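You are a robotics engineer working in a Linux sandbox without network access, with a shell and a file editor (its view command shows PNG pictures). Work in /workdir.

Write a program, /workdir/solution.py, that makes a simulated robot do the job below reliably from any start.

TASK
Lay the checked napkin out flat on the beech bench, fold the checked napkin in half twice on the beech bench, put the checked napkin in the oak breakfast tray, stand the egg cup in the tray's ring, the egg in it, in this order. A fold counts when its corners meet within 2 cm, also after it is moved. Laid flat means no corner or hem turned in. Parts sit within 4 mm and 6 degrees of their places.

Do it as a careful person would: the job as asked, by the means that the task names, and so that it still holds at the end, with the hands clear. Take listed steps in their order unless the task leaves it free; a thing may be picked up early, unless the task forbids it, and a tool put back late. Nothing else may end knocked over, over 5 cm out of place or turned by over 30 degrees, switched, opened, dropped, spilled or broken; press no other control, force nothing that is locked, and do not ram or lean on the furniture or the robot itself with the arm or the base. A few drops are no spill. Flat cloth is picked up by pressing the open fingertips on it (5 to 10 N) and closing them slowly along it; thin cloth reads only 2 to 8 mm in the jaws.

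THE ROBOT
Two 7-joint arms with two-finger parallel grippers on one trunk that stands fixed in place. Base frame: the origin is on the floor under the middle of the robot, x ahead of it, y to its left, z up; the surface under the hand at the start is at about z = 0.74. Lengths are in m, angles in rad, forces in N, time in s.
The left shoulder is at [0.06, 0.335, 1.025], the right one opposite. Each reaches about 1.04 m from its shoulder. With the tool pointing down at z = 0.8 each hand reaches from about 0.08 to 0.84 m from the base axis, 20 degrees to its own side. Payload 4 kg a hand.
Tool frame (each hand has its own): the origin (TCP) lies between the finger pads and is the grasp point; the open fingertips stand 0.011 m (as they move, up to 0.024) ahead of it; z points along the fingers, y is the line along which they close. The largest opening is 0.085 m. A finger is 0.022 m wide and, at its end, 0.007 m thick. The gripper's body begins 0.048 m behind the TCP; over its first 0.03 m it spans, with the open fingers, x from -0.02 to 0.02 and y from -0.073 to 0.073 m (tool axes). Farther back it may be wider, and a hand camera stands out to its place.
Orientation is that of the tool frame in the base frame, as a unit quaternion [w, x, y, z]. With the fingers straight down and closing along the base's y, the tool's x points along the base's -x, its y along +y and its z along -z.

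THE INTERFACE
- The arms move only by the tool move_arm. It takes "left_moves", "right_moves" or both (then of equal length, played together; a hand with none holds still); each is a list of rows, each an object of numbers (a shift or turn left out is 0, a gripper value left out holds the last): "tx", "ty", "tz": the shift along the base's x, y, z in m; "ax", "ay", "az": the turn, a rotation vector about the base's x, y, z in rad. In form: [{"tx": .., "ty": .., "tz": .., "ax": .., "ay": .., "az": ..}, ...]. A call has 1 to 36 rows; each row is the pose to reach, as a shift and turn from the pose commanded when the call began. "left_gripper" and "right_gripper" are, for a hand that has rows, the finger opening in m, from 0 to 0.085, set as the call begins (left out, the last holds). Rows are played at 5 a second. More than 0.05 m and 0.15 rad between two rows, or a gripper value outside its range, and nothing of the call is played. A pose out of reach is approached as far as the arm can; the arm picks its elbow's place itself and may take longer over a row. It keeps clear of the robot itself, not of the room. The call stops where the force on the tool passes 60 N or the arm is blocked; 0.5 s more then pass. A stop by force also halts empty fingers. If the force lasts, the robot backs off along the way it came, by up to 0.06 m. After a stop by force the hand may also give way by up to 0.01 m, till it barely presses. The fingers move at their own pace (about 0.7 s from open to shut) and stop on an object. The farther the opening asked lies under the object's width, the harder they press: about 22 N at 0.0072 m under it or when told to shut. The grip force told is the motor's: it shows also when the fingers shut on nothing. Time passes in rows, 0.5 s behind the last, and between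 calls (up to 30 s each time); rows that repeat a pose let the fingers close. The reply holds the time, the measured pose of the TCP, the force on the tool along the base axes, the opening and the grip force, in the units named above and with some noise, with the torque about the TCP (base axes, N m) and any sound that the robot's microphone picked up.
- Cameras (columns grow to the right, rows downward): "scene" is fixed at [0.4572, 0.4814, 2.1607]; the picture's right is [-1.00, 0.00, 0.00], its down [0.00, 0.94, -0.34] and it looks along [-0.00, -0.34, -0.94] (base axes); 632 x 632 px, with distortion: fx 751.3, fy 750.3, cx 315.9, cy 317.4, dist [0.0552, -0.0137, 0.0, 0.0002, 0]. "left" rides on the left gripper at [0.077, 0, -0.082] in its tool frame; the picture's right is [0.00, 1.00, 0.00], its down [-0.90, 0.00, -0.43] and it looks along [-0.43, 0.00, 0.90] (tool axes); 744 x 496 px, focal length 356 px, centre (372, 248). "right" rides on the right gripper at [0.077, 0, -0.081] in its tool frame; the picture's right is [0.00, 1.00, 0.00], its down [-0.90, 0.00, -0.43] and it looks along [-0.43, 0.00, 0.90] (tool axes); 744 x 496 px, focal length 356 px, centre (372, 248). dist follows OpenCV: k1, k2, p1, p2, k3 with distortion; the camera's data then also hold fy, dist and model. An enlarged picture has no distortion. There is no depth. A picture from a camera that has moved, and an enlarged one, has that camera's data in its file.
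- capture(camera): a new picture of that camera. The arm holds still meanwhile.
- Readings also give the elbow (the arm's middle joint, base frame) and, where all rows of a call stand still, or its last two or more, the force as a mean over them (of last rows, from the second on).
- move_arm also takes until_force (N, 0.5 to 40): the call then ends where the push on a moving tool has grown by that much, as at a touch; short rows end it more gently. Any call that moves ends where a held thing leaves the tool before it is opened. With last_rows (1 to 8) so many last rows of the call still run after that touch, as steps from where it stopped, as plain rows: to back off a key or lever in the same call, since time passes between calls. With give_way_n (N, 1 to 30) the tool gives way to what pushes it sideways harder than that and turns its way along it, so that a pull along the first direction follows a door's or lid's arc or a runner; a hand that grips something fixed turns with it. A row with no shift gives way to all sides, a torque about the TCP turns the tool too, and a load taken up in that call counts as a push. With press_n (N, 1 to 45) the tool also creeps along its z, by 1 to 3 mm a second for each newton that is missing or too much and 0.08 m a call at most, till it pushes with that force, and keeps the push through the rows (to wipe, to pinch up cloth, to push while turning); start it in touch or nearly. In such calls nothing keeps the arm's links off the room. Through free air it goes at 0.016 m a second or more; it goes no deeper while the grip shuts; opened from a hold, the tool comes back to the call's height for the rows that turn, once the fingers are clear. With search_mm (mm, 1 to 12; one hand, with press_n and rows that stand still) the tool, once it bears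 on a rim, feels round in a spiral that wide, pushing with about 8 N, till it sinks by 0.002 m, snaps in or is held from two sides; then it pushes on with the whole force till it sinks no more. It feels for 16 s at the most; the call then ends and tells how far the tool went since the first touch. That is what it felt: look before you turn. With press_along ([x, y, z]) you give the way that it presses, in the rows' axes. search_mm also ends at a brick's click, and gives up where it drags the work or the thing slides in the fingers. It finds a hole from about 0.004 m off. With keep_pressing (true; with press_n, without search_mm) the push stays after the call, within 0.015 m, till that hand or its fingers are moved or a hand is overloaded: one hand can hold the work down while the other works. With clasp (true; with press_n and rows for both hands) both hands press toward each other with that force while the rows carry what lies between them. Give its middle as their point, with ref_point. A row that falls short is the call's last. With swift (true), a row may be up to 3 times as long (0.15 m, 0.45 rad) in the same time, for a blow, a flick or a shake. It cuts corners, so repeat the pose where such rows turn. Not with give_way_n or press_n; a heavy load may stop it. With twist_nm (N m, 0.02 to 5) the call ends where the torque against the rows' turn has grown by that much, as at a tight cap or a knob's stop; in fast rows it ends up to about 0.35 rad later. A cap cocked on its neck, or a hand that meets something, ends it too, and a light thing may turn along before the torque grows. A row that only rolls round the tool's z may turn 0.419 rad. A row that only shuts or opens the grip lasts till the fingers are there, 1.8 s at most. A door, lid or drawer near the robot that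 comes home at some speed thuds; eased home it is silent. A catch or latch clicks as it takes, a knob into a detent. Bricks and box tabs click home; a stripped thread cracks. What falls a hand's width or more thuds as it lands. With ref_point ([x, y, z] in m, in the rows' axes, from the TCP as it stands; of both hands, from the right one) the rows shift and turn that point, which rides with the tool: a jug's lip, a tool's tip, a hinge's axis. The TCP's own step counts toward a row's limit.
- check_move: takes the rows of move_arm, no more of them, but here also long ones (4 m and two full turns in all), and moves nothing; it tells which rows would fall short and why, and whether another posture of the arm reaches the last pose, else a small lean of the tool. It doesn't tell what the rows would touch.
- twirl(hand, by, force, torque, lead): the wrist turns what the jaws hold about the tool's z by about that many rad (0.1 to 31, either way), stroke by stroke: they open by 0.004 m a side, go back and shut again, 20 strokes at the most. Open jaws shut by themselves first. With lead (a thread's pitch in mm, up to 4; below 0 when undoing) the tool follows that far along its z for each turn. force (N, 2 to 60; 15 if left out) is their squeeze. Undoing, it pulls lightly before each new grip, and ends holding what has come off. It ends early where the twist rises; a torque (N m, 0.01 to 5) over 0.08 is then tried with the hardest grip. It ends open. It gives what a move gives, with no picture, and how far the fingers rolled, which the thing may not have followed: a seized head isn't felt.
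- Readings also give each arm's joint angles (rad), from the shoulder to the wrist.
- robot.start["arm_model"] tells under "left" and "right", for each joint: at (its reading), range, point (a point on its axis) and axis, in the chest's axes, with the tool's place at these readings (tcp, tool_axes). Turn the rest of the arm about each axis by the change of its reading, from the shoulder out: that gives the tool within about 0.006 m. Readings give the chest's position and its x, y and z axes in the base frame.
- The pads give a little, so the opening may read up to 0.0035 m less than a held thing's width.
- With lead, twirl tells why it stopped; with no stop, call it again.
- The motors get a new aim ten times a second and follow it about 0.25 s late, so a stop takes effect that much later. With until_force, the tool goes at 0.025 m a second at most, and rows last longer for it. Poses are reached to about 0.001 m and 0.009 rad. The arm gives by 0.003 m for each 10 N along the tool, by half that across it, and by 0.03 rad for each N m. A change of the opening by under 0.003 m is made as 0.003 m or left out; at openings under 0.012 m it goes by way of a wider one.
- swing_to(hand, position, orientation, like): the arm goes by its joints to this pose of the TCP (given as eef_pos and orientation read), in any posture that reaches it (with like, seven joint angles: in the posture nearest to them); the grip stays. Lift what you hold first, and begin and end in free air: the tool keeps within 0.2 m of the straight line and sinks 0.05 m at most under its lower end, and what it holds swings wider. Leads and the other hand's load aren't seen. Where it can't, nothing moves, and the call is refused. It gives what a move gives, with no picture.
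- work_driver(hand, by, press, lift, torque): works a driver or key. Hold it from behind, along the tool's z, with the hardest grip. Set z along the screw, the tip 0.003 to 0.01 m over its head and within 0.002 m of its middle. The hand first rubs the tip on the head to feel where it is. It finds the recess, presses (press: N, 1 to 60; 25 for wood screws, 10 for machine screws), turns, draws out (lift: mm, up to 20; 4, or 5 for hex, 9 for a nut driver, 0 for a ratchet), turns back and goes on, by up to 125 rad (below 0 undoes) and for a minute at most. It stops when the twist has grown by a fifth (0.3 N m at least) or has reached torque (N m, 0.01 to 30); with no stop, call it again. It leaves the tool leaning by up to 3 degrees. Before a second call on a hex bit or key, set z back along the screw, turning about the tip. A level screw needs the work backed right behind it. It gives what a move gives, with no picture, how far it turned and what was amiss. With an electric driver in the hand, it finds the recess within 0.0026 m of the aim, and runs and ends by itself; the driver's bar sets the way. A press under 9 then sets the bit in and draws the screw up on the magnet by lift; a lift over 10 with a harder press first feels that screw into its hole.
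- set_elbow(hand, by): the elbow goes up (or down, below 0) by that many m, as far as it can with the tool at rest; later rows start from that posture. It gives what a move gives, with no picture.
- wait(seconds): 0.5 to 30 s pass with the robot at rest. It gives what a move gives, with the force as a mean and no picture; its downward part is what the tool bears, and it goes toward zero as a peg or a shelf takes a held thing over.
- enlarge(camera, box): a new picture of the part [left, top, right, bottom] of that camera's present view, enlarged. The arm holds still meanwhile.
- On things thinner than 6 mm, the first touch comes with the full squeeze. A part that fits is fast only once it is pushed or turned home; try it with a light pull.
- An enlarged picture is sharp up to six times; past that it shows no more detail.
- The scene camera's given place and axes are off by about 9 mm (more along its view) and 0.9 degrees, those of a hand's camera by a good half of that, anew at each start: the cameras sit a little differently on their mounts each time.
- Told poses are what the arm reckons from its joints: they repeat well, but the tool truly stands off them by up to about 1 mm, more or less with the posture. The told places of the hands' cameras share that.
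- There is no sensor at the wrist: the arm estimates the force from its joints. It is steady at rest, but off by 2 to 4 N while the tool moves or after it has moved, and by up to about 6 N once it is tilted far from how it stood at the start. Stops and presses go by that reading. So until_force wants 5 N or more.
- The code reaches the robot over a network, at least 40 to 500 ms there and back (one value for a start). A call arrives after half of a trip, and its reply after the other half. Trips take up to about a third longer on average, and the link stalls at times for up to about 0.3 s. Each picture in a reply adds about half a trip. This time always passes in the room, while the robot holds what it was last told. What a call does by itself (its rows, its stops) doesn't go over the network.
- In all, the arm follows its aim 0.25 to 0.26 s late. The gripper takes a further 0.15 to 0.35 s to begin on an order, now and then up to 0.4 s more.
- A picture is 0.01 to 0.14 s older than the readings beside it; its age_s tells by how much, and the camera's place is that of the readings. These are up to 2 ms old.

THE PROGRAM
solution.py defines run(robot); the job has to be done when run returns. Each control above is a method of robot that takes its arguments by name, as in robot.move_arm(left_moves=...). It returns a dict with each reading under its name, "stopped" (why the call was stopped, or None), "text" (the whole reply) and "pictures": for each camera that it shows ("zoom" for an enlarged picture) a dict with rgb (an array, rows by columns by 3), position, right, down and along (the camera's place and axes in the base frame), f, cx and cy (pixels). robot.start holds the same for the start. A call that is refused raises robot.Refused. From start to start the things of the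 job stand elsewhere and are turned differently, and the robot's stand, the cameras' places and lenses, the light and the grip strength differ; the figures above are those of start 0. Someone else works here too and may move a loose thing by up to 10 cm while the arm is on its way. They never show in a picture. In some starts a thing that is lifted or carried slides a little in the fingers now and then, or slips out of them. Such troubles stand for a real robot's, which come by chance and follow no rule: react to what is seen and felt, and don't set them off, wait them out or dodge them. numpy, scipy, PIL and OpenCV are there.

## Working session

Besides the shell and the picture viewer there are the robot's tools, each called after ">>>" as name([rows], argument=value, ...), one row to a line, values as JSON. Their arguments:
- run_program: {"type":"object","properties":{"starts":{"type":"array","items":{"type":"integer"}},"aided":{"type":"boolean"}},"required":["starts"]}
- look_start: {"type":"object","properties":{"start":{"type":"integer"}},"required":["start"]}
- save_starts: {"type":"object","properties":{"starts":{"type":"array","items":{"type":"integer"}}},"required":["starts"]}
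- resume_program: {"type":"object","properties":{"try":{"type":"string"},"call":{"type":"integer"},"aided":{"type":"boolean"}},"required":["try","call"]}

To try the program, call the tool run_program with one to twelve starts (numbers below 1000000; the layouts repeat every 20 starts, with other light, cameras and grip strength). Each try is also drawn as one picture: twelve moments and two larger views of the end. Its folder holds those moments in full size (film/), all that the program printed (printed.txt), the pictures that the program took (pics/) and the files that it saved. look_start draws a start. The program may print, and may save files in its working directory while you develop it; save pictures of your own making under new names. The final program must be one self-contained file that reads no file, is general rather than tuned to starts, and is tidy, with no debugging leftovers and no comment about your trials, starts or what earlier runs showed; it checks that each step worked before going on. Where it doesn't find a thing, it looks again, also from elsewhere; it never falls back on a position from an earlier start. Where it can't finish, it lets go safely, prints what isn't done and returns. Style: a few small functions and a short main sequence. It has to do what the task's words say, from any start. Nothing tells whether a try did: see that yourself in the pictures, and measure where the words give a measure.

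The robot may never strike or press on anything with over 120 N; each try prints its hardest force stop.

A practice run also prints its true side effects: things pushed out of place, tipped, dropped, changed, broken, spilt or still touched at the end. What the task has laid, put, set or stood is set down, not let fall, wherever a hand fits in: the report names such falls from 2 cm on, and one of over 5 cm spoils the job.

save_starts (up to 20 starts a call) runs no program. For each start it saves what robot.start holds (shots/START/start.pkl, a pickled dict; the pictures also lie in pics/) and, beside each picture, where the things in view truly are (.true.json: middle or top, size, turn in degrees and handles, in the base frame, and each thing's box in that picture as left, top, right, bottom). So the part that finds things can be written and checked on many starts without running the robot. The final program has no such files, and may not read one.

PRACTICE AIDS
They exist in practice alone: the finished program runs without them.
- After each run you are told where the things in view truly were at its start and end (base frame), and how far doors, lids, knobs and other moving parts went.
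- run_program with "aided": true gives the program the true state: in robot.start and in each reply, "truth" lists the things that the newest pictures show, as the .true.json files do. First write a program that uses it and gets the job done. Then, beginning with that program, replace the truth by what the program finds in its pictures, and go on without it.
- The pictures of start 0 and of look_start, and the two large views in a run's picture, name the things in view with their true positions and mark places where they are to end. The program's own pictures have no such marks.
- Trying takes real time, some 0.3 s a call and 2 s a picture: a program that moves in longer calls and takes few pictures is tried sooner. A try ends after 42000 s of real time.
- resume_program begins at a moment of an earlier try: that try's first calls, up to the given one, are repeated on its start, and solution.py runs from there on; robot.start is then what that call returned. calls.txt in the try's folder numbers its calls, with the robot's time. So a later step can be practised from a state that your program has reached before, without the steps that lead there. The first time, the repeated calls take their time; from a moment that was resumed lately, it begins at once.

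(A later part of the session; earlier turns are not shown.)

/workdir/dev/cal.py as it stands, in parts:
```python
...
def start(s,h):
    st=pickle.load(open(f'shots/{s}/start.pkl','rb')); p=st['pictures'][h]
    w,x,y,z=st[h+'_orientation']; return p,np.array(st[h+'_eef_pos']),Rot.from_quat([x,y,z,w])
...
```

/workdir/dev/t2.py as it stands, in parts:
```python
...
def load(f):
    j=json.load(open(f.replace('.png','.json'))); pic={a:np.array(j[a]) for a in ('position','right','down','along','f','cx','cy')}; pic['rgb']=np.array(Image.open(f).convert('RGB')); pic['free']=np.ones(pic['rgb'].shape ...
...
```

```bash
cd /workdir; for s in 20 21 22 23 24 25 27 29 32 34 37 39; do echo "== $s"; cat runs/035_start$s/printed.txt | cut -c1-130 | head -14; done | head -150; grep -n "def hang_flat" -A16 dev/p3_old.py; grep -n "def hem_spots" -A16 dev/p3_old.py
```

```text
== 20
variant False 0.034 a
[6] t=12 seen 0.27 | true 0.27 [175 91 121 204] top 0.796
  > open_out
[31] t=73 seen 0.80 | true 0.79 [331 373 195 353] top 0.764
  > hang_flat
[44] t=112 seen 0.77 | true 0.77 [363 358 188 350] top 0.765
  > hang_flat
[57] t=149 seen 0.88 [48 46 9 89] [365 337 317 362] [-35 -97 39 91] | true 0.88 [350 362 309 287] top 0.77
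  > hang_flat
[70] t=188 seen 0.89 [72 79 1 7] [373 366 324 362] [79 -55 -23 93] | true 0.89 [368 363 292 362] top 0.758
  > hang_flat
[83] t=225 seen 0.97 [6 30 91 86] [370 358 371 363] [7 93 91 96] | true 0.96 [368 361 372 361] top 0.754
  > smooth
[90] t=240 seen 0.99 [88 79 90 87] [373 375 368 377] [83 95 90 95] | true 0.98 [373 374 369 375] top 0.748
== 21
variant True 0.034 b
[6] t=12 seen 0.32 | true 0.31 [181 101 98 265] top 0.797
  > open_out
[31] t=71 seen 0.59 | true 0.59 [354 374 249 356] top 0.772
  > hang_flat
[44] t=101 seen 0.93 [32 63 84 95] [320 368 377 375] [86 -67 72 5] | true 0.92 [360 297 369 377] top 0.762
  > smooth
[51] t=115 seen 0.95 [73 86 82 96] [343 370 373 367] [92 6 78 92] | true 0.94 [360 322 369 373] top 0.759
  > smooth
[58] t=129 seen 0.97 [0 80 81 95] [359 369 374 384] [-29 64 76 92] | true 0.95 [361 316 371 373] top 0.757
  > hang_flat
[71] t=160 seen 0.96 [91 85 0 6] [371 371 346 374] [92 32 -58 33] | true 0.96 [367 372 373 346] top 0.755
  > smooth
[78] t=176 seen 1.00 [93 80 84 93] [368 372 375 376] [93 89 97 96] | true 0.99 [371 368 377 375] top 0.748
== 22
variant False 0.039 c
[6] t=12 seen 0.26 | true 0.27 [167 110 118 205] top 0.805
  > open_out
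[31] t=75 seen 0.61 | true 0.6 [359 370 232 363] top 0.769
  > hang_flat
[44] t=112 seen 0.95 [22 32 78 95] [374 343 374 362] [25 73 92 94] | true 0.95 [339 369 363 374] top 0.754
  > smooth
[51] t=126 seen 0.98 [89 77 76 95] [376 368 370 370] [78 79 94 94] | true 0.99 [366 372 372 373] top 0.747
  > fold_once
  pinch moved [[18, -5], [17, -1], [-20, 0], [-21, 0]] [0.0024, 0.002]
[69] t=160 seen 0.51 [0 88 57 56] [392 185 372 190] [-11 88 52 -61] | true 0.5 [3 377 5 375] top 0.748
  > fold_again
  pinch moved [[-2, 21], [-1, -22], [2, -16], [-2, 19]] [0.0028, 0.002]
[87] t=200 seen 0.31 | true 0.3 [95 38 134 69] top 0.769
== 23
variant True 0.039 a
[8] t=13 seen 0.29 | true 0.28 [176 103 127 224] top 0.797
  > open_out
[33] t=68 seen 0.50 | true 0.49 [353 331 264 363] top 0.777
  > hang_flat
[46] t=96 seen 0.77 | true 0.76 [359 230 298 316] top 0.776
  > hang_flat
[59] t=128 seen 0.81 | true 0.8 [203 276 307 369] top 0.763
  > hang_flat
[72] t=160 seen 0.83 | true 0.82 [270 303 313 347] top 0.769
  > hang_flat
[85] t=188 seen 0.80 | true 0.79 [263 296 313 319] top 0.769
  > hang_flat
[98] t=217 seen 0.75 [7 12 79 16] [283 340 313 350] [84 36 40 -96] | true 0.73 [325 279 333 286] top 0.774
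== 24
variant False 0.044 b
[6] t=12 seen 0.22 | true 0.21 [171 105 118 206] top 0.829
  > open_out
spreading: a pinch took no cloth
  > set_down
[33] t=83 seen 0.30 | true 0.3 [169 66 74 148] top 0.801
  > open_out
[58] t=153 seen 0.42 | true 0.42 [220 231 302 161] top 0.783
  > open_out
[83] t=216 seen 0.37 | true 0.37 [273 294 256 232] top 0.775
  > open_out
[108] t=282 seen 0.42 | true 0.42 [251 216 309 215] top 0.793
  > open_out
[133] t=338 seen 0.56 | true 0.57 [268 354 340 351] top 0.757
== 25
variant True 0.044 c
[6] t=12 seen 0.26 | true 0.27 [155 110 115 217] top 0.796
  > open_out
  [24] ['spread', 'open_out', 'pinch'] stopped in row 1 (left hand): the held thing left the tool; the commanded pose is now the m
spreading: stopped in row 1 (left hand): the held thing left the tool; the commanded pose is now the measured one
  > set_down
[31] t=78 seen 0.22 | true 0.22 [166 99 164 158] top 0.789
  > open_out
[56] t=142 seen 0.39 | true 0.39 [281 253 210 290] top 0.789
  > hang_flat
[69] t=175 seen 0.76 | true 0.76 [354 329 217 331] top 0.77
  > open_out
[94] t=236 seen 0.38 | true 0.37 [218 297 223 267] top 0.771
  > open_out
== 27
variant False 0.034 a
[6] t=12 seen 0.28 | true 0.28 [182 94 120 232] top 0.797
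  > open_out
[32] t=72 seen 0.59 | true 0.59 [354 371 246 355] top 0.773
  > hang_flat
[45] t=109 seen 0.97 [23 49 74 94] [361 363 369 355] [12 79 97 94] | true 0.96 [367 367 355 371] top 0.754
  > smooth
[52] t=123 seen 0.99 | true 0.98 [373 375 368 371] top 0.746
  > hang_flat
[65] t=159 seen 0.92 [85 83 88 87] [377 346 374 340] [92 89 50 96] | true 0.92 [315 376 327 366] top 0.76
  > smooth
[72] t=173 seen 0.92 [89 88 86 93] [379 348 377 343] [93 90 71 96] | true 0.92 [316 378 345 368] top 0.764
  > smooth
[79] t=188 seen 0.93 [88 89 77 76] [378 347 378 350] [94 91 73 91] | true 0.93 [315 377 350 373] top 0.759
== 29
variant True 0.034 b
[6] t=13 seen 0.31 | true 0.31 [170 91 121 221] top 0.798
  > open_out
[31] t=85 seen 0.56 | true 0.56 [364 334 225 362] top 0.77
  > hang_flat
[44] t=120 seen 0.77 | true 0.77 [284 337 300 330] top 0.777
  > hang_flat
[57] t=153 seen 0.61 | true 0.62 [205 367 269 254] top 0.78
  > hang_flat
[70] t=188 seen 0.94 [1 25 2 95] [339 353 368 378] [65 -91 -16 23] | true 0.94 [350 339 372 373] top 0.755
  > hang_flat
[83] t=220 seen 0.95 [73 54 16 26] [372 342 338 374] [85 -36 30 65] | true 0.95 [337 372 371 349] top 0.757
  > hang_flat
[96] t=252 seen 0.93 [25 10 10 72] [332 352 360 376] [62 -69 57 7] | true 0.93 [351 333 371 367] top 0.755
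== 32
variant False 0.039 c
[7] t=19 seen 0.22 | true 0.23 [161 108 111 228] top 0.805
  > open_out
[32] t=81 seen 0.34 | true 0.34 [328 99 272 65] top 0.779
  > open_out
[57] t=136 seen 0.65 | true 0.64 [217 356 357 375] top 0.768
  > hang_flat
[70] t=170 seen 0.94 [34 14 59 88] [365 357 371 348] [-97 53 67 92] | true 0.93 [355 373 352 353] top 0.759
  > hang_flat
[83] t=205 seen 0.91 [87 84 79 50] [375 344 369 354] [96 89 56 92] | true 0.91 [348 363 311 369] top 0.765
  > smooth
[90] t=219 seen 0.93 [81 82 61 42] [372 341 374 368] [95 91 -96 88] | true 0.92 [366 372 311 368] top 0.759
  > smooth
[99] t=235 seen 0.93 [82 86 49 33] [372 341 375 368] [97 90 -95 92] | true 0.92 [364 372 311 369] top 0.759
== 34
variant True 0.039 a
[6] t=12 seen 0.30 | true 0.3 [199 100 146 261] top 0.801
  > open_out
[31] t=74 seen 0.59 | true 0.58 [358 368 247 338] top 0.77
  > hang_flat
[44] t=103 seen 0.94 [7 37 78 93] [336 369 374 374] [84 -10 94 26] | true 0.94 [366 337 367 374] top 0.755
  > smooth
[51] t=117 seen 0.98 [91 72 77 93] [375 371 371 370] [83 78 96 94] | true 0.98 [372 374 370 371] top 0.747
  > fold_once
  pinch moved [[20, -2], [16, -1], [-21, 3], [-19, -1]] [0.0023, 0.0023]
[69] t=150 seen 0.50 [92 80 57 32] [378 185 373 188] [89 92 41 94] | true 0.51 [4 373 1 376] top 0.75
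  > fold_again
  pinch moved [[-3, 20], [-1, -19], [8, -7], [-3, 20]] [0.0021, 0.0021]
[89] t=192 seen 0.32 | true 0.33 [146 4 142 87] top 0.792
211:def hang_flat(arms, site, hem):
212-    """Lift the napkin by a hem and lay it down like a curtain, the same face up."""
213-    spots, line = hem_spots(hem), hem.ends[1] - hem.ends[0]
214-    span = norm(spots['left'][:2] - spots['right'][:2]) - 0.003
215-    if ALONG:
216-        across = along(spots['left'][:2] - spots['right'][:2])
217-        pinch(arms, spots, 0.04, {h: -SIDE[h] * across for h in HANDS})
218-        span -= 0.037
219-    else:
220-        pinch(arms, spots, 0.04)
221-    way = np.sign(hem.sense * line[1])
222-    end = site.middle + (way * (NAPKIN / 2 - 0.015), np.sign(line[1]) * min(0, norm(line) - NAPKIN) / 2)
223-    drape(arms, end, np.array([way, 0]), CURTAIN * [1, 1, way < 0], span)
224-
225-
226-def smoothing_strokes(site, cloth):
227-    """For a napkin that lies nearly flat: strokes that draw its two worst corners out to where they belong."""
195:def hem_spots(hem):
196-    """For each hand a spot near one end of the hem, where its jaws shut across the hem."""
197-    ends = sorted(zip(hem.ends, hem.ways, (hem.sense, -hem.sense)), key=lambda end: -end[0][1])
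198-    if ALONG:
199-        return {h: spot(h, xy + 0.034 * sense * way + 0.016 * left_of(way), bearing(left_of(way)), np.pi) for h, (xy, way, sense) in zip(HANDS, ends)}
200-    return {h: spot(h, xy + 0.02 * sense * way + 0.024 * left_of(way), bearing(sense * way)) for h, (xy, way, sense) in zip(HANDS, ends)}
201-
202-
203-def best_hem(site, cloth):
204-    def merit(hem):
205-        line = hem.ends[1] - hem.ends[0]
206-        return hem.clean + 10 * min(norm(line), 0.36) + 3 * abs(line[1])
207-    hems = [hem for hem in cloth.hems() if all(can_pinch(site, h, p) for h, p in hem_spots(hem).items())]
208-    return max(hems, key=merit, default=None)
209-
210-
211-def hang_flat(arms, site, hem):
```

```bash
cd /workdir; for r in 028 029 030 031 032 033 034 036 037 038 039 040 041 042 043 044 045 046 047 048 049 050 051 052 053 054 055 056 057 058 059 060 061; do echo "== $r $(sed -n '/^# ====.*DEV/,$p' runs/${r}_start14/solution.py | grep '^def ' | sed 's/def //; s/(.*//' | tr '\n' ' ' | sed 's/traced describe begin slot resumed K rel zoom//')"; grep -i 'variant\|^up\|fold 2\|fold2\|tray\|lifted' runs/${r}_start14/printed.txt | sed 's/, / /g' | cut -c1-135 | tail -4; done; cat dev/x6.py
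```

```text
== 028  middles tell across along_pinch run 
up [[5 11] [-2 -8] [-2 -2] [7 4]] [(0.0021 0.7951 -0.4 [0.28 -0.07]) (0.0021 0.7979 -0.7 [0.26 0.14])]
[33] t=188.4 fold 2 [423 40 745] [[-42 -21 4] [-65 47 4] [27 46 -4] [80 -71 -4]] max 187 0.3 0.789 
== 029  middles tell across along_pinch run 
up [[3 40] [2 -45] [3 -37] [4 39]] [(0.0035 0.7944 -1.8 [0.1 0.16]) (0.0101 0.7963 -1.1 [0.15 0.18])]
[31] t=185.3 fold 2 [402 29 745] [[-35 2 2] [-54 48 -4] [39 -33 1] [50 -18 2]] max 123 0.26 0.792 
== 030  middles tell across along_pinch run 
up [[-1 10] [0 -11] [-1 -7] [0 7]] [(0.0028 0.7907 -0.8 [0.13 0.0]) (0.0021 0.7919 -0.2 [0.15 0.3])]
[30] t=179.9 fold 2 [402 58 745] [[-33 -42 5] [-49 30 -1] [50 50 -3] [32 -37 0]] max 125 0.29 0.793 
== 031  middles tell across along_pinch run 
up [[10 24] [-20 -38] [-20 -37] [11 20]] [(0.0028 0.791 -1.0 [-0.09 -0.11]) (0.0032 0.7924 -0.7 [0.21 0.21])]
[40] t=187.1 fold 2 [355 26 746] [[10 -8 6] [-16 20 -1] [-17 8 -2] [23 -20 -5]] max 57 0.28 0.757 
== 032  closed_corner side_view snap run 
== 033  closed_corner side_view snap run 
[34] t=192.6 tray [402 326 747] [[7 -13 0] [-25 -20 0] [-2 -10 0] [19 41 0]] max 75 0.2 0.788 
== 034  closed_corner side_view snap run 
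[34] t=200.0 tray [441 240 758] [[-22 17 3] [-21 19 -11] [3 -16 1] [40 -18 7]] max 74 0.22 0.784 
== 036  tell rolled grab run 
variant 0
up [[1 39] [0 -39] [4 -26] [7 31]] [(0.0059 0.7954) (0.0028 0.797)]
[27] fold 2 [355 32 746] [[-10 4 5] [-5 22 2] [7 -12 -5] [8 -14 -1]] max 37 0.26 0.774 
== 037  tell rolled grab run 
variant 1
up [[-10 42] [-13 -42] [-5 -24] [0 28]] [(0.0046 0.8042) (0.0032 0.7962)]
[31] fold 2 [346 32 744] [[-13 4 7] [6 25 -4] [5 -15 -3] [0 -14 1]] max 40 0.27 0.769 
== 038  tell rolled grab run 
variant 2
up [[0 23] [0 -20] [0 -19] [0 23]] [(0.0028 0.7904) (0.0024 0.7935)]
== 039  tell rolled grab run 
variant 3
up [[4 21] [7 -19] [13 -6] [13 10]] [(0.0024 0.7894) (0.0021 0.7924)]
== 040  tell rolled grab run 
variant 4
up [[-1 24] [4 -18] [12 -5] [13 6]] [(0.0024 0.7793) (0.0024 0.783)]
== 041  tell rolled grab run 
variant 5
up [[0 21] [-3 -22] [1 -14] [0 21]] [(0.0038 0.7899) (0.0024 0.7916)]
== 042  tell rolled grab run 
variant 6
up [[0 24] [1 -20] [8 -9] [9 12]] [(0.0028 0.7908) (0.0021 0.7935)]
== 043  tell rolled grab run 
variant 7
up [[-1 22] [0 -20] [1 -15] [0 22]] [(0.0046 0.7916) (0.0021 0.7932)]
[25] fold 2 [416 3 744] [[-63 18 6] [-41 29 -2] [32 -15 -3] [72 -33 0]] max 144 0.3 0.774 
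== 044  tell rolled grab run 
variant 8
up [[-2 21] [1 -20] [4 -12] [-1 20]] [(0.0038 0.7907) (0.0024 0.7912)]
== 045  tell rolled grab run 
variant 9
up [[4 20] [10 -20] [13 -6] [6 17]] [(0.0038 0.7911) (0.0024 0.7916)]
== 046  tell rolled grab run 
variant 10
up [[4 20] [6 -21] [7 -13] [4 20]] [(0.0035 0.7903) (0.0018 0.791)]
[27] fold 2 [408 24 745] [[-40 -5 4] [-45 13 4] [70 26 -4] [16 -34 -4]] max 117 0.27 0.775 
== 047  tell grab run 
variant 0
up [[18 7] [12 -7] [11 -7] [18 8]] [(0.0046 0.7901) (0.0021 0.7911)]
[26] fold 2 [375 32 747] [[-29 -10 2] [-46 40 2] [21 -6 -6] [54 -24 4]] max 119 0.26 0.784 
== 048  tell grab run 
variant 1
up [[13 10] [2 -19] [-3 -22] [13 10]] [(0.0046 0.7889) (0.0024 0.7902)]
[26] fold 2 [327 57 746] [[9 -34 3] [-19 33 1] [-19 26 0] [30 -25 -6]] max 76 0.28 0.772 
== 049  tell rolled grab run 
variant 0
up [[3 38] [1 -36] [6 -24] [8 30]] [0.0028 0.0032]
[28] fold 2 [355 22 746] [[-9 3 4] [-5 22 2] [8 -13 -6] [7 -13 -2]] max 38 0.26 0.773 
== 050  tell rolled grab run 
variant 1
up [[4 38] [3 -37] [7 -25] [8 29]] [0.0024 0.0032]
[28] fold 2 [361 23 748] [[-10 3 9] [-2 24 1] [5 -13 -7] [6 -15 -2]] max 40 0.26 0.77 
== 051  tell rolled grab run 
variant 2
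up [[-14 40] [-3 -35] [0 -27] [-3 29]] [0.0028 0.0024]
[28] fold 2 [397 23 749] [[-59 9 0] [-48 41 -6] [59 -11 -8] [49 -38 15]] max 127 0.28 0.771 
== 052  tell rolled grab run 
variant 0 0.004 0.039 0.2 0.011
up [[-4 23] [-3 -20] [-3 -19] [-4 24]] [0.0046 0.0028]
[43] fold 2 [345 19 747] [[1 -8 4] [-5 23 2] [4 -5 -6] [1 -11 -1]] max 35 0.26 0.767 
== 053  tell rolled grab run 
variant 1 0.0065 0.039 0.2 0.011
up [[1 18] [-5 -18] [4 -10] [0 18]] [0.0046 0.0018]
[43] fold 2 [416 9 744] [[-57 -1 6] [-47 18 -2] [50 32 -3] [54 -48 -3]] max 121 0.28 0.78 
== 054  tell rolled grab run 
variant 0 (0.011 0.075 0.2 0.013)
up [[7 23] [3 -21] [2 -20] [6 22]] [0.0021 0.0032]
[34] fold 2 [357 12 745] [[1 -1 8] [8 9 -4] [-4 -3 -4] [-4 -4 2]] max 19 0.26 0.762 
== 055  tell rolled grab run 
variant 0 (0.029 0.03 0.014)
up [[1 23] [0 -20] [8 -7] [10 12]] [(0.0021 13.9) (0.0024 2.9)] 0.782
[35] fold 2 [392 -14 746] [[-37 23 7] [-32 29 1] [11 -19 -5] [59 -34 -5]] max 112 0.31 0.77 
== 056  tell rolled grab run 
variant 1 (0.029 0.2 0.011)
up [[-4 23] [1 -19] [7 -7] [7 9]] [(0.0021 9.8) (0.0018 28.1)] 0.781
[35] fold 2 [415 5 744] [[-66 6 6] [-44 15 -1] [31 41 -2] [79 -62 -3]] max 160 0.31 0.775 
== 057  tell rolled grab run 
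variant 0 (0.039 0.05 0.014 6 2 0.004 8)
up [[56 22] [58 -21] [63 -10] [57 20]] [(0.0028 27.7) (0.0021 23.6)] 0.783
[31] fold 2 [401 -7 746] [[-51 16 5] [-51 32 2] [66 -21 -5] [37 -28 -3]] max 129 0.28 0.773 
== 058  tell rolled grab run 
variant 1 (0.039 0.05 0.014 1 5 0.01 8)
up [[58 21] [56 -21] [56 -18] [59 20]] [(0.0038 7.6) (0.0024 3.8)] 0.783
[24] fold 2 [408 -1 746] [[-57 8 5] [-57 26 2] [79 7 -5] [36 -42 -4]] max 138 0.29 0.769 
== 059  tell rolled ruck run 
variant 0 (0.06 0.034 0.018 7 0.25 0.009)
up [[6 13] [2 -12] [2 -13] [3 14]] [(0.0046 3.8) (0.0021 7.2)] 0.782
[36] fold 2 [407 -6 745] [[-50 14 7] [-41 17 1] [31 6 -4] [60 -36 -4]] max 121 0.29 0.772 
== 060  tell rolled ruck run 
variant 1 (0.06 0.034 0.018 7 0.25 0.001)
== 061  tell shut run 
variant 0 (0.06 0.045 0.015 0.01 -0.03)
up [[6 47] [5 -45] [1 -21] [10 23]] [(0.0035 4.3) (0.0024 5.9)] 0.796
[45] fold 2 [370 16 748] [[10 -10 5] [-6 24 0] [-3 -8 -5] [-2 -8 2]] max 37 0.26 0.758 

def tell(tag, arms, K0, hands=('right',)):
    zoom(hands); print(tag, str(((K() - K0)[:, :2] * 1000).round().astype(int).tolist()).replace(', ', ' '), [(arms.opening(h), arms.reply[h + '_grip_force']) for h in HANDS], R.truth['checked napkin']['top_z'])

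def rolled(p, roll, inset):
    inward = -unit(p[3])
    return np.r_[p[:2] + (inset - 0.016) * inward, p[2] + 0.011 * abs(roll), p[3], roll * inward]

def ruck(arms, hand, xy, inward, o, by, press):
    p = spot(hand, xy, bearing(left_of(inward)), np.pi)
    arms.travel({h: raised(p, 0.03) if h == hand else parked(h) for h in HANDS}, o); arms.go({hand: p}); arms.still([hand], 4, press_n=press)
    for share in (1 / 3, 2 / 3, 1):
        arms.play({hand: [moved(arms.aim[hand], s * by * inward) for s in (1 / 12, 1 / 6)]}, o - share * by, press_n=press)
    arms.lift([hand], 0.03)

def run(robot):
    arms, site = resumed(robot, (0.403, 0.373, -0.007), (0.309, -0.287, -0.147)); k = slot()
    v = {0: (0.06, 0.034, 0.018, 7, 0.25, 0.009), 1: (0.06, 0.034, 0.018, 7, 0.25, 0.001), 2: (0.06, 0.034, 0.018, 7, 0.25, 0.001)}[k]; print('variant', k, v)
    depth, o, by, press, roll, inset = v
    cloth = see_napkin(arms.look('left'), (0.46, 0.03), 0.3)
    nl, nr, fr, fl = cloth.four_tips(); inward = left_of(along(nr.xy - nl.xy)); K0 = K()
    ruck(arms, 'right', (nl.xy + nr.xy) / 2 + depth * inward, inward, o, by, press); tell('rucked', arms, K0)
    spots = middle_spots(arms, cloth, {'left': (fr, fl), 'right': (nl, nr)}, 0.016)
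    print('edge moved', ((spots['right'][:2] - (nl.xy + nr.xy) / 2) @ inward - 0.016).round(4)); R.enlarge(camera='right', box=[252, 130, 492, 320])
    spots['right'] = rolled(spots['right'], roll, inset); K0 = K(); o = GATHER
    arms.travel({h: raised(p, 0.03) for h, p in spots.items()}, o); arms.go(spots); arms.still(spots, 4, press_n=9); tell('pressed', arms, K0)
    for share in (2 / 3, 1 / 3, 0):
        arms.still(spots, 1, share * o, press_n=9); tell(round(share * o, 3), arms, K0)
    arms.lift(spots, 0.03, 0.0, 0.015); tell('up', arms, K0, HANDS)
    go = arms.go
    def told(*a, **kw):
        go(*a, **kw); arms.look('right'); rel('drape', arms); arms.go = go
    arms.go = told
    drape(arms, np.array([site.napkin_place()[0], site.y + 0.15]), unit(np.pi / 2), HALVES)
    arms.look_at(np.array([0.44, 0.1]), 0.22); rel('fold 2')
```

```bash
cd /workdir; sed -n '/^def tell/,$p' runs/054_start14/solution.py; for r in 052 053 054; do echo == $r; cut -c1-150 runs/${r}_start14/printed.txt; done; grep -n "v = {" runs/052_start14/solution.py; sed -n '/^def run/,$p' runs/053_start14/solution.py | head -20
```

```text
def tell(tag, arms, K0, hands=('right',)):
    zoom(hands); print(tag, str(((K() - K0)[:, :2] * 1000).round().astype(int).tolist()).replace(', ', ' '), [arms.opening(h) for h in HANDS])

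def rolled(p, roll, inset):
    inward = -unit(p[3])
    return np.r_[p[:2] + (inset - 0.016) * inward, p[2] + 0.011 * abs(roll), p[3], roll * inward]

def grab(arms, spots, drag, back, roll, inset, o=0.039):
    K0 = K(); P = rolled(spots['right'], roll, inset); O = spots['left']; out = unit(O[3])
    D = rolled(O, 0.3, back)
    arms.travel({'left': raised(D, 0.03), 'right': raised(P, 0.02)}, o); arms.go({'left': D}); arms.still(['left'], 3, press_n=4); tell('before', arms, K0)
    arms.go({'left': moved(arms.aim['left'], drag * out)}, step=0.005, press_n=4, keep_pressing=True); tell('dragged', arms, K0, HANDS)
    arms.go({'right': P}); arms.still(['right'], 4, press_n=9, keep_pressing=True); tell('pinned', arms, K0)
    arms.go({'left': [raised(arms.aim['left'], 0.025), raised(O, 0.025), O]}); tell('left at O', arms, K0)
    arms.still(spots, 4, press_n=9)
    for i in (2, 1, 0):
        arms.still(spots, 1, i / 3 * o, press_n=9)
        if i < 2: tell(round(i / 3 * o, 3), arms, K0)
    arms.lift(spots, 0.03, 0.0, 0.015); tell('up', arms, K0)

def run(robot):
    arms, site = resumed(robot, (0.403, 0.373, -0.007), (0.309, -0.287, -0.147)); k = slot()
    v = {0: (0.011, 0.075, 0.2, 0.013), 1: (0.015, 0.095, 0.15, 0.014)}[k]; print('variant', k, v)
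    cloth = see_napkin(arms.look('left'), (0.46, 0.03), 0.3)
    nl, nr, fr, fl = cloth.four_tips()
    grab(arms, middle_spots(arms, cloth, {'left': (fr, fl), 'right': (nl, nr)}, 0.016), *v)
    go = arms.go
    def told(*a, **kw):
        go(*a, **kw); arms.look('right'); rel('drape', arms); arms.go = go
    arms.go = told
    drape(arms, np.array([site.napkin_place()[0], site.y + 0.15]), unit(np.pi / 2), HALVES)
    arms.look_at(np.array([0.44, 0.1]), 0.22); rel('fold 2')
== 052
variant 0 0.004 0.039 0.2 0.011
pinch 1 [[18 -2] [15 -3] [-25 1] [-22 0]] [0.0021, 0.0021]
[22] t=152 seen 0.50 [58 90 50 60] [383 190 374 192] [74 98 59 88] | true 0.51 [8 369 6 377] top 0.749
[22] fold 1 [364, 28, 743] [[-2 -186 6] [0 184 -2] [1 190 -2] [0 -188 -2]] max 377 0.51 0.749 
0.013 [[-3 15] [1 -12] [2 -12] [-3 15]] [0.0123, 0.0129]
0.0 [[-3 20] [1 -17] [1 -16] [-4 21]] [0.0046, 0.0049]
up [[-4 23] [-3 -20] [-3 -19] [-4 24]] [0.0046, 0.0028]
[38] drape [350, -95, 777] [[0 -16 -2] [-4 16 15] [3 6 -8] [2 -6 -7]] max 36 0.06 0.961 [0.0046, 0.0028]
[43] fold 2 [345, 19, 747] [[1 -8 4] [-5 23 2] [4 -5 -6] [1 -11 -1]] max 35 0.26 0.767 
== 053
variant 1 0.0065 0.039 0.2 0.011
pinch 1 [[17 4] [27 0] [-26 2] [-25 1]] [0.0021, 0.0021]
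[22] t=152 seen 0.50 [39 39 53 40] [378 188 371 193] [-98 29 -55 79] | true 0.5 [6 367 21 375] top 0.758
[22] fold 1 [372, 35, 747] [[-10 -183 4] [19 183 -4] [-2 187 -6] [-7 -188 5]] max 375 0.5 0.758 
0.013 [[0 13] [1 -6] [4 -4] [0 13]] [0.0136, 0.0129]
0.0 [[-1 18] [-2 -14] [4 -9] [-1 18]] [0.0046, 0.0018]
up [[1 18] [-5 -18] [4 -10] [0 18]] [0.0046, 0.0018]
[38] drape [407, -82, 758] [[-49 -19 14] [-38 -3 20] [60 39 -17] [26 -16 -17]] max 127 0.08 0.959 [0.0046, 0.0018]
[43] fold 2 [416, 9, 744] [[-57 -1 6] [-47 18 -2] [50 32 -3] [54 -48 -3]] max 121 0.28 0.78 
== 054
variant 0 (0.011, 0.075, 0.2, 0.013)
before [[0 0] [0 0] [0 0] [0 0]] [0.0395, 0.0392]
dragged [[2 4] [2 -3] [2 -3] [2 4]] [0.0395, 0.0392]
pinned [[2 5] [4 -4] [3 -3] [2 5]] [0.0395, 0.0395]
left at O [[2 5] [4 -4] [3 -3] [2 5]] [0.0395, 0.0399]
0.013 [[5 16] [6 -15] [5 -14] [5 16]] [0.0129, 0.0129]
0.0 [[6 21] [8 -17] [7 -16] [7 20]] [0.0032, 0.0049]
up [[7 23] [3 -21] [2 -20] [6 22]] [0.0021, 0.0032]
[29] drape [357, -96, 774] [[4 -11 0] [8 6 7] [-7 6 -3] [-5 1 -3]] max 20 0.08 0.964 [0.0021, 0.0032]
[34] fold 2 [357, 12, 745] [[1 -1 8] [8 9 -4] [-4 -3 -4] [-4 -4 2]] max 19 0.26 0.762 
def run(robot):
    arms, site = resumed(robot, (0.403, 0.373, -0.007), (0.309, -0.287, -0.147)); k = slot()
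    delta, o, roll, inset = {0: (0.004, 0.039, 0.2, 0.011), 1: (0.0065, 0.039, 0.2, 0.011)}[k]; print('variant', k, delta, o, roll, inset)
    cloth = see_napkin(arms.look('left'), (0.48, 0.03), 0.36)
    nl, nr, fr, fl = cloth.four_tips(); K0 = K()
    pinch(arms, {h: moved(p, (-delta, 0)) for h, p in middle_spots(arms, cloth, {'left': (fl, nl), 'right': (nr, fr)}, 0.016).items()}, GATHER); tell('pinch 1', arms, K0, HANDS)
    end = np.array([site.napkin_place()[0] + NAPKIN / 4, site.y])
    drape(arms, end, unit(0), HALVES)
    cloth = survey(arms, site, end - (NAPKIN / 4, 0), 0.28); rel('fold 1')
    nl, nr, fr, fl = cloth.four_tips()
    grab(arms, middle_spots(arms, cloth, {'left': (fr, fl), 'right': (nl, nr)}, 0.016), o, roll, inset)
    go = arms.go
    def told(*a, **kw):
        go(*a, **kw); arms.look('right'); rel('drape', arms); arms.go = go
    arms.go = told
    drape(arms, np.array([site.napkin_place()[0], site.y + 0.15]), unit(np.pi / 2), HALVES)
    arms.look_at(np.array([0.44, 0.1]), 0.22); rel('fold 2')
```

```bash
cd /workdir; grep -h "would meet\|fell short" runs/064_start*/log.txt | sed 's/real=[0-9]* //; s/ q7 [-0-9.]*//g; s/F\[[^]]*\]//g; s/_moves//g' | cut -c1-330 | head -8; for s in 62 68; do grep -n "carry" runs/064_start$s/log.txt | sed 's/real=[0-9]* //; s/_moves//g' | cut -c1-400 | head -4;  grep -A3 "pinch>travel" runs/064_start$s/log.txt | tail -8 | sed 's/real=[0-9]* //; s/_moves//g' | cut -c1-300; done; cat dev/t1.py; cat dev/mock.py; cat dev/build.sh; python3 -c "
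import pickle;s=pickle.load(open('shots/0/start.pkl','rb'));print([j['range'] for j in s['arm_model']['left']['joints']] if 'joints' in s['arm_model']['left'] else s['arm_model']['left'])"
```

```text
[35] pinch>travel>go t=98.6 {'left': 20, 'right': 20, 'left_gripper': 0.04, 'right_gripper': 0.04}  l [0.4276, -0.0669, 0.9018]  o0.0399 g0.1 | r [0.6312, -0.313, 0.9317]  o0.0396 g0.0['left hand out of reach, approached as far as the arm can: row 14 (row 14: the arm would meet the other arm; short by 0.012 m and 0.017 rad)']
[40] pinch>travel>go t=114.9 {'left': 20, 'right': 20, 'left_gripper': 0.04, 'right_gripper': 0.04}  l [0.4278, -0.1744, 0.8733]  o0.0405 g0.1 | r [0.6777, -0.371, 0.8656]  o0.0399 g0.0['left hand out of reach, approached as far as the arm can: row 17 (row 17: the arm would meet the other arm; short by 0.035 m and 0.052 rad)']
[41] set_down>lift>go t=117.6 {'left': 3, 'right': 3, 'left_gripper': 0.085, 'right_gripper': 0.085}  l [0.4278, -0.1745, 0.8744]  o0.0852 g0.1 | r [0.678, -0.3715, 0.8811]  o0.0852 g0.1['left hand out of reach, approached as far as the arm can: row 1 (row 1: the arm would meet the other arm; short by 0.016 m and 0.0 rad)']
[45] pinch>travel>go t=132.0 {'left': 20, 'right': 20, 'left_gripper': 0.04, 'right_gripper': 0.04}  l [0.4281, -0.1744, 0.8725]  o0.0405 g0.1 | r [0.6776, -0.3708, 0.8652]  o0.0399 g0.0['left hand out of reach, approached as far as the arm can: row 17 (row 17: the arm would meet the other arm; short by 0.035 m and 0.052 rad)']
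[46] set_down>lift>go t=134.7 {'left': 3, 'right': 3, 'left_gripper': 0.085, 'right_gripper': 0.085}  l [0.4281, -0.1747, 0.8738]  o0.0852 g0.0 | r [0.6779, -0.3712, 0.8804]  o0.0852 g0.1['left hand out of reach, approached as far as the arm can: row 1 (row 1: the arm would meet the other arm; short by 0.016 m and 0.0 rad)']
[50] pinch>travel>go t=148.8 {'left': 20, 'right': 20, 'left_gripper': 0.04, 'right_gripper': 0.04}  l [0.4283, -0.1752, 0.8729]  o0.0399 g0.2 | r [0.6778, -0.3695, 0.8652]  o0.0399 g0.0['left hand out of reach, approached as far as the arm can: row 17 (row 17: the arm would meet the other arm; short by 0.035 m and 0.052 rad)']
[51] set_down>lift>go t=151.4 {'left': 3, 'right': 3, 'left_gripper': 0.085, 'right_gripper': 0.085}  l [0.4283, -0.1753, 0.8741]  o0.0848 g0.0 | r [0.6782, -0.3701, 0.8806]  o0.0848 g0.0['left hand out of reach, approached as far as the arm can: row 1 (row 1: the arm would meet the other arm; short by 0.016 m and 0.0 rad)']
[55] pinch>travel>go t=166.2 {'left': 20, 'right': 20, 'left_gripper': 0.04, 'right_gripper': 0.04}  l [0.4283, -0.1742, 0.8727]  o0.0399 g0.0 | r [0.679, -0.372, 0.8649]  o0.0396 g0.1['left hand out of reach, approached as far as the arm can: row 17 (row 17: the arm would meet the other arm; short by 0.035 m and 0.052 rad)']
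207:[104] carry>travel>go t=241.2 {'left': 27, 'right': 27, 'left_gripper': 0.085, 'right_gripper': 0.085}  l [0.5245, 0.209, 0.8769] F[-0.3, -0.4, 0.0] o0.0853 g0.0 q7 -0.482 | r [0.3789, 0.2119, 0.8767] F[-1.0, -0.6, -0.6] o0.0853 g0.0 q7 1.602
211:[106] carry>pinch>go t=245.1 {'left': 1, 'right': 1}  l [0.5242, 0.2066, 0.7681] F[1.6, -2.7, 2.5] o0.0421 g0.0 q7 -0.531 | r [0.3794, 0.2156, 0.7806] F[-1.5, -0.3, 18.9] o0.0437 g2.9 q7 1.527
      NAPKIN [[364, -117, 743], [366, 155, 743], [367, 155, 741], [364, -118, 743]] 0.39 0.787
[91] fold_again>pinch>go t=208.0 {'left': 1}  l [0.5326, 0.0196, 0.7692] F[0.2, -0.6, 0.1] o0.0387 g0.1 q7 -0.848 | r [0.3858, 0.0186, 0.7662] F[0.5, 0.6, 2.4] o0.0044 g8.9 q7 1.45
      NAPKIN [[365, -117, 743], [366, 155, 742], [367, 155, 741], [366, -119, 743]] 0.38 0.787
--
[105] pinch>travel>go t=244.1 {'left': 6, 'right': 6, 'left_gripper': 0.042, 'right_gripper': 0.042}  l [0.5245, 0.2079, 0.7962] F[0.0, -0.7, 1.5] o0.0424 g0.0 q7 -0.513 | r [0.3788, 0.211, 0.7972] F[0.0, -0.5, -0.3] o0.0421 g0.0 q7 1.534
      NAPKIN [[364, 29, 745], [364, 30, 741], [366, 27, 741], [360, 26, 746]] 0.25 0.758
[106] carry>pinch>go t=245.1 {'left': 1, 'right': 1}  l [0.5242, 0.2066, 0.7681] F[1.6, -2.7, 2.5] o0.0421 g0.0 q7 -0.531 | r [0.3794, 0.2156, 0.7806] F[-1.5, -0.3, 18.9] o0.0437 g2.9 q7 1.527
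      NAPKIN [[364, 29, 745], [364, 30, 741], [366, 27, 741], [360, 26, 746]] 0.25 0.758
259:[130] carry>travel>go t=275.9 {'left': 27, 'right': 27, 'left_gripper': 0.085, 'right_gripper': 0.085}  l [0.5214, 0.2066, 0.8764] F[-0.6, -0.7, -0.8] o0.0852 g0.0 q7 -0.436 | r [0.3744, 0.216, 0.877] F[1.6, -1.5, 0.8] o0.0852 g0.1 q7 1.546
263:[132] carry>pinch>go t=279.1 {'left': 1, 'right': 1}  l [0.5206, 0.2052, 0.7677] F[-1.2, -3.8, 0.0] o0.042 g0.0 q7 -0.49 | r [0.375, 0.2243, 0.7823] F[3.7, 9.9, 18.5] o0.0456 g7.6 q7 1.471
      NAPKIN [[359, 161, 750], [357, 162, 741], [364, -111, 741], [366, -108, 746]] 0.4 0.787
[117] fold_again>pinch>go t=246.3 {'left': 1}  l [0.5264, 0.0245, 0.7686] F[-0.7, -0.3, -1.2] o0.0387 g0.0 q7 -0.84 | r [0.3808, 0.0249, 0.7666] F[0.8, -0.4, 0.2] o0.0036 g3.9 q7 1.391
      NAPKIN [[359, 161, 750], [357, 162, 741], [364, -111, 741], [366, -108, 746]] 0.4 0.787
--
[131] pinch>travel>go t=278.3 {'left': 6, 'right': 6, 'left_gripper': 0.042, 'right_gripper': 0.042}  l [0.5207, 0.2068, 0.7961] F[-0.6, -0.3, 0.0] o0.0424 g0.1 q7 -0.478 | r [0.3743, 0.2161, 0.7968] F[0.8, 0.1, 2.3] o0.0424 g0.1 q7 1.492
      NAPKIN [[343, 52, 741], [350, 41, 749], [362, 35, 746], [364, 36, 748]] 0.26 0.758
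[132] carry>pinch>go t=279.1 {'left': 1, 'right': 1}  l [0.5206, 0.2052, 0.7677] F[-1.2, -3.8, 0.0] o0.042 g0.0 q7 -0.49 | r [0.375, 0.2243, 0.7823] F[3.7, 9.9, 18.5] o0.0456 g7.6 q7 1.471
      NAPKIN [[343, 52, 741], [350, 41, 749], [362, 35, 746], [364, 36, 748]] 0.26 0.758
import sys; sys.path.insert(0,'/workdir/dev')
from p1_vision import *; from ld import *
import pickle, os
def to_base_of(pic):
    A=axes(pic); ty=A[0]; tx=-0.9026*A[1]-0.4305*A[2]; tz=np.cross(tx,ty)
    T=np.array([tx,ty,tz]); o=pic['position']-np.array([0.077,0,-0.0815])@T
    return lambda p: o+p@T
FIX={}
def fix_of(run,h):
    if (run,h) not in FIX:
        p=load(f'{run}/pics/000_{h}.png'); FIX[run,h]=mount_error(p,to_base_of(p))
    return FIX[run,h]
def cal(f,run=None):
    p=load(f); h='left' if 'left' in f.split('/')[-1] else 'right'; tb=to_base_of(p)
    p=remounted(p,fix_of(run or f.split('/pics')[0],h)); p['free']=past_fingers(p,tb); return p
def centre_of(p):
    c=p['position'][:2]+p['along'][:2]*(0.74-p['position'][2])/p['along'][2]
    t=Top(p,c,0.5,res=0.002); m=napkin_mask(t)
    if m is None: return c
    ij=np.argwhere(m); return t.xy((ij.min(0)+ij.max(0))/2)
def draw(c,label,size=380):
    t=c.top; im=(t.rgb*(0.45+0.55*t.seen[...,None])).astype(np.uint8); P=lambda xy: tuple(((xy-t.origin)/t.res)[::-1].round().astype(int).tolist())
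    im=np.ascontiguousarray(im); cv2.polylines(im,[np.array([P(e) for e in c.edge])],True,(0,255,255),1)
    for h in c.hems(): cv2.line(im,P(h.ends[0]),P(h.ends[1]),(0,0,255),2)
    im=np.ascontiguousarray(im[::-1,::-1]); n=len(im); k=size/n; im=cv2.resize(im,(size,size),interpolation=cv2.INTER_AREA); Q=lambda xy: tuple(int(k*(n-1-v)) for v in P(xy))
    for k_ in c.tips: cv2.circle(im,Q(k_.xy),4,(0,255,0) if k_.match>0.62 else (255,0,255),1); cv2.putText(im,f'{k_.match:.2f}',Q(k_.xy),0,0.4,(255,255,255),1)
    for h in c.hems(): cv2.putText(im,f'{norm(h.ends[0]-h.ends[1])*1000:.0f}',Q(0.6*h.ends[0]+0.4*h.ends[1]+[0,0.02]),0,0.4,(255,255,0),1)
    cv2.putText(im,label,(3,12),0,0.42,(255,255,0),1); return im
if __name__=='__main__':
    ims=[]
    for f in sys.argv[3:]:
        p=cal(f); c=see_napkin(p,centre_of(p),float(sys.argv[2]))
        if c: ims.append(draw(c,f.replace('/pics','')[5:-4]))
    save(ims,'/tmp/a.png',int(sys.argv[1]))
import sys, pickle, json, numpy as np, cv2, os, time
from scipy.spatial.transform import Rotation as Rot
sys.path.insert(0,'/workdir'); import solution as S
class Mock:
    class Refused(Exception): pass
    def __init__(s,k):
        s.start=pickle.load(open(f'/workdir/shots/{k}/start.pkl','rb')); s.T={t['name']+('' if 'centre' in t else ' top'):t for t in json.load(open(f'/workdir/shots/{k}/pics/000_scene.true.json'))['things']}
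        s.bx,s.by,_=s.T['beech bench top']['top']; s.t=0.0
        s.p={h:np.array(s.start[h+'_eef_pos']) for h in S.HANDS}; s.R={h:Rot.from_quat(np.roll(s.start[h+'_orientation'],-1)) for h in S.HANDS}
        s.g={h:0.085 for h in S.HANDS}; s.held={h:False for h in S.HANDS}
        s.head={h:(-np.pi if s.start[h+'_joint angles'][6]*S.SIDE[h]>0 else np.pi) for h in S.HANDS}
        s.state=0; s.set(np.array([s.bx-0.13,s.by-0.42]),-np.pi/2,[(0,0),(0.12,0),(0.16,0.2),(0,0.15)]); s.n=0
    def set(s,o,a,poly): s.o,s.a,s.poly=np.array(o),a,np.array(poly,float)
    def reply(s):
        r={'time_s':round(s.t,1),'stopped':None,'text':'time_s'}
        for h in S.HANDS:
            z=s.R[h].apply([0,0,1]); w=s.p[h]-0.31*z; el=(w+S.shoulder(h))/2+[0,0,0.2]
            r.update({h+'_eef_pos':s.p[h].round(4).tolist(),h+'_orientation':np.roll(s.R[h].as_quat(),1).tolist(),h+'_elbow':el.tolist(),h+'_opening':0.002 if s.held[h] else s.g[h],h+'_grip_force':0,h+'_contact_force':[0,0,0],
                      h+'_joint angles':[0,0,-0.5,0,0,0,round(float(S.SIDE[h]*(S.bearing(w-el)-s.head[h])),2)]})
        return r
    def swing_to(s,hand,position,orientation,like):
        s.p[hand]=np.array(position); s.R[hand]=Rot.from_quat(np.roll(orientation,-1)); s.head[hand]=0; s.t+=12; return s.reply()
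    def move_arm(s,**k):
        was=dict(s.held)
        for h in S.HANDS:
            if h+'_moves' not in k: continue
            rows=np.array([[0]*6]+[[r[a] for a in ('tx','ty','tz','ax','ay','az')] for r in k[h+'_moves']]); assert len(rows)<=37
            assert np.linalg.norm(np.diff(rows[:,:3],axis=0),axis=1).max()<=0.05,'long row'
            Rs=Rot.from_rotvec(rows[:,3:]); d=(Rs[1:]*Rs[:-1].inv()); assert d.magnitude().max()<=0.15,'long turn'
            if h+'_gripper' in k:
                g=k[h+'_gripper']; s.held[h]=g==0 and (s.held[h] or s.p[h][2]<0.785 and s.g[h]>0); s.g[h]=g
            for row,R in zip(rows,Rs):
                w=s.p[h]+row[:3]-0.31*(R*s.R[h]).apply([0,0,1]); dist=np.linalg.norm(w-S.shoulder(h))
                if not 0.22<dist<0.73: print('!! reach',h,(s.p[h]+row[:3]).round(3),round(dist,3))
            s.p[h]=s.p[h]+rows[-1,:3]; s.R[h]=Rs[-1]*s.R[h]; s.head[h]+=d.as_rotvec()[:,2].sum(); n=len(rows)
            if 'press_n' in k: s.p[h][2]=0.764
            q7=s.reply()[h+'_joint angles'][6]
            if abs(q7)>2.8: print('!! q7',h,q7)
        s.t+=0.2*n+0.4+(4 if 'press_n' in k and 0 in (k.get('left_gripper'),k.get('right_gripper')) else 0); m=(s.p['left']+s.p['right'])[:2]/2
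        if s.state==0 and s.held['right'] and s.p['right'][2]>1.2: s.state=1
        if s.state==1 and s.p['right'][2]<0.85: s.state=2; s.set(s.p['right'][:2]+[-0.03,0.47],-3*np.pi/4,[(0,0),(0.25,0.05),(0.33,0.36),(0,0.2)])
        if all(was.values()) and not any(s.held.values()):
            s.state+=1
            if s.state==3: s.set(m+[-0.28,-0.03],-0.65,[(0,0),(0.38,0),(0.1,0.38),(0,0.38)])
            if s.state==4: s.set(m+[0.375,0.19],np.pi,[(0,0),(0.36,0),(0.362,0.37),(0,0.38)])
            if s.state==5: s.set(m+[-0.19,-0.19],0,[(0,0),(0.19,0),(0.19,0.38),(0,0.38)])
            if s.state==6: s.set(m+[-0.095,-0.19],0,[(0,0),(0.19,0),(0.19,0.19),(0,0.19)])
        if s.state==4 and k.get('press_n')==4: s.poly=np.array([(0,0),(0.38,0),(0.38,0.38),(0,0.38)])
        if s.state>=6 and was['left'] and not s.held['left'] and s.p['left'][1]>s.by+0.1: s.set([s.bx-0.142-0.095,s.p['left'][1]-0.19],0,[(0,0),(0.19,0),(0.19,0.19),(0,0.19)])
        return s.reply()
    def enlarge(s,**k): return {"text":"","pictures":{}}
    def capture(s,camera):
        if camera=='scene': return {'text':'','pictures':{}}
        R=s.R[camera]; A=R.apply([[0,1,0],[-0.9026,0,-0.4305],[-0.4305,0,0.9026]]); o=s.p[camera]+R.apply([0.077,0,-0.0815])
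        v,u=np.mgrid[:496,:744]+0.5; d=A[2]+((u-372)/356)[...,None]*A[0]+((v-248)/356)[...,None]*A[1]
        at=lambda z:(o+d*((z-o[2])/d[...,2:]))[...,:2]
        im=np.zeros((496,744,3))+(165,112,70); q=at(0.762)-[s.bx-0.18,s.by+0.18]; e=np.maximum(abs(q[...,0])-0.16,abs(q[...,1])-0.122)
        im[e<0.008]=(150,100,70); im[e<0]=(70,45,25); im[e<-0.006]=(140,95,65)
        b=s.T.get('egg board',{'centre':[s.bx-0.28,s.by-0.48]}); q=at(0.75)-b['centre'][:2]; im[(abs(q[...,0])<0.055)&(abs(q[...,1])<0.1)]=(205,160,100)
        q=at(0.742)-s.o; U,V=q@S.unit(s.a),q@S.unit(s.a+np.pi/2); ins=np.ones(U.shape,bool)
        for a,b in zip(s.poly,np.roll(s.poly,-1,0)): ins&=(b[0]-a[0])*(V-a[1])-(b[1]-a[1])*(U-a[0])>0
        k=((U+0.005)%0.03<0.015).astype(int)+((V+0.005)%0.03<0.015); im[ins]=np.array([(175,160,145),(165,115,103),(155,52,47)])[k][ins]
        im=cv2.GaussianBlur(im,(0,0),0.7)+np.random.randn(496,744,3)*2; s.n+=1; im=im.clip(0,255).astype(np.uint8); cv2.imwrite(f'/tmp/mock/{s.n:02d}.png',im[...,::-1])
        return {'text':'','pictures':{camera:dict(rgb=im,position=o,right=A[0],down=A[1],along=A[2],f=356.,cx=372.,cy=248.)}}
S.mount_error=lambda *a:np.zeros(6)
k=int(sys.argv[1]); os.makedirs(f'/tmp/mock/start{k}',exist_ok=True); os.chdir(f'/tmp/mock/start{k}'); t=time.time(); S.run(Mock(k)); print('real',round(time.time()-t))
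#!/bin/bash
cd /workdir; cat dev/p1_vision.py dev/p2_arms.py dev/p3_napkin.py dev/p4_egg.py dev/log.py dev/$1.py > solution.py; python3 -c "import solution"
{'at': [0.05236, 0.37909, -0.64822, 1.45089, 0.22986, 1.38736, 2.43334], 'range': [[-3.05433, 3.05433], [-2.19911, 2.19911], [-3.05433, 3.05433], [0.03491, 2.53073], [-3.05433, 3.05433], [-2.04204, 2.04204], [-3.05433, 3.05433]], 'point': [[0.06, 0.33, -0.1284], [0.0603, 0.3354, 0.0], [0.1384, 0.3377, 0.1954], [0.2123, 0.3287, 0.3923], [0.3642, 0.1906, 0.3559], [0.4432, 0.1227, 0.3366], [0.4432, 0.1226, 0.1692]], 'axis': [[0.0, 0.0, -1.0], [0.0523, 0.9986, 0.0], [0.3695, -0.0193, 0.929], [0.6018, 0.7668, -0.2234], [0.7471, -0.6393, -0.1817], [0.6503, 0.7597, 0.0007], [0.0011, 0.0, -1.0]], 'slides': [False, False, False, False, False, False, False], 'tcp': [0.4434, 0.1226, 0.0271], 'tool_axes': [[-1.0, -0.0002, -0.0011], [-0.0002, 1.0, 0.0], [0.0011, 0.0, -1.0]]}
```

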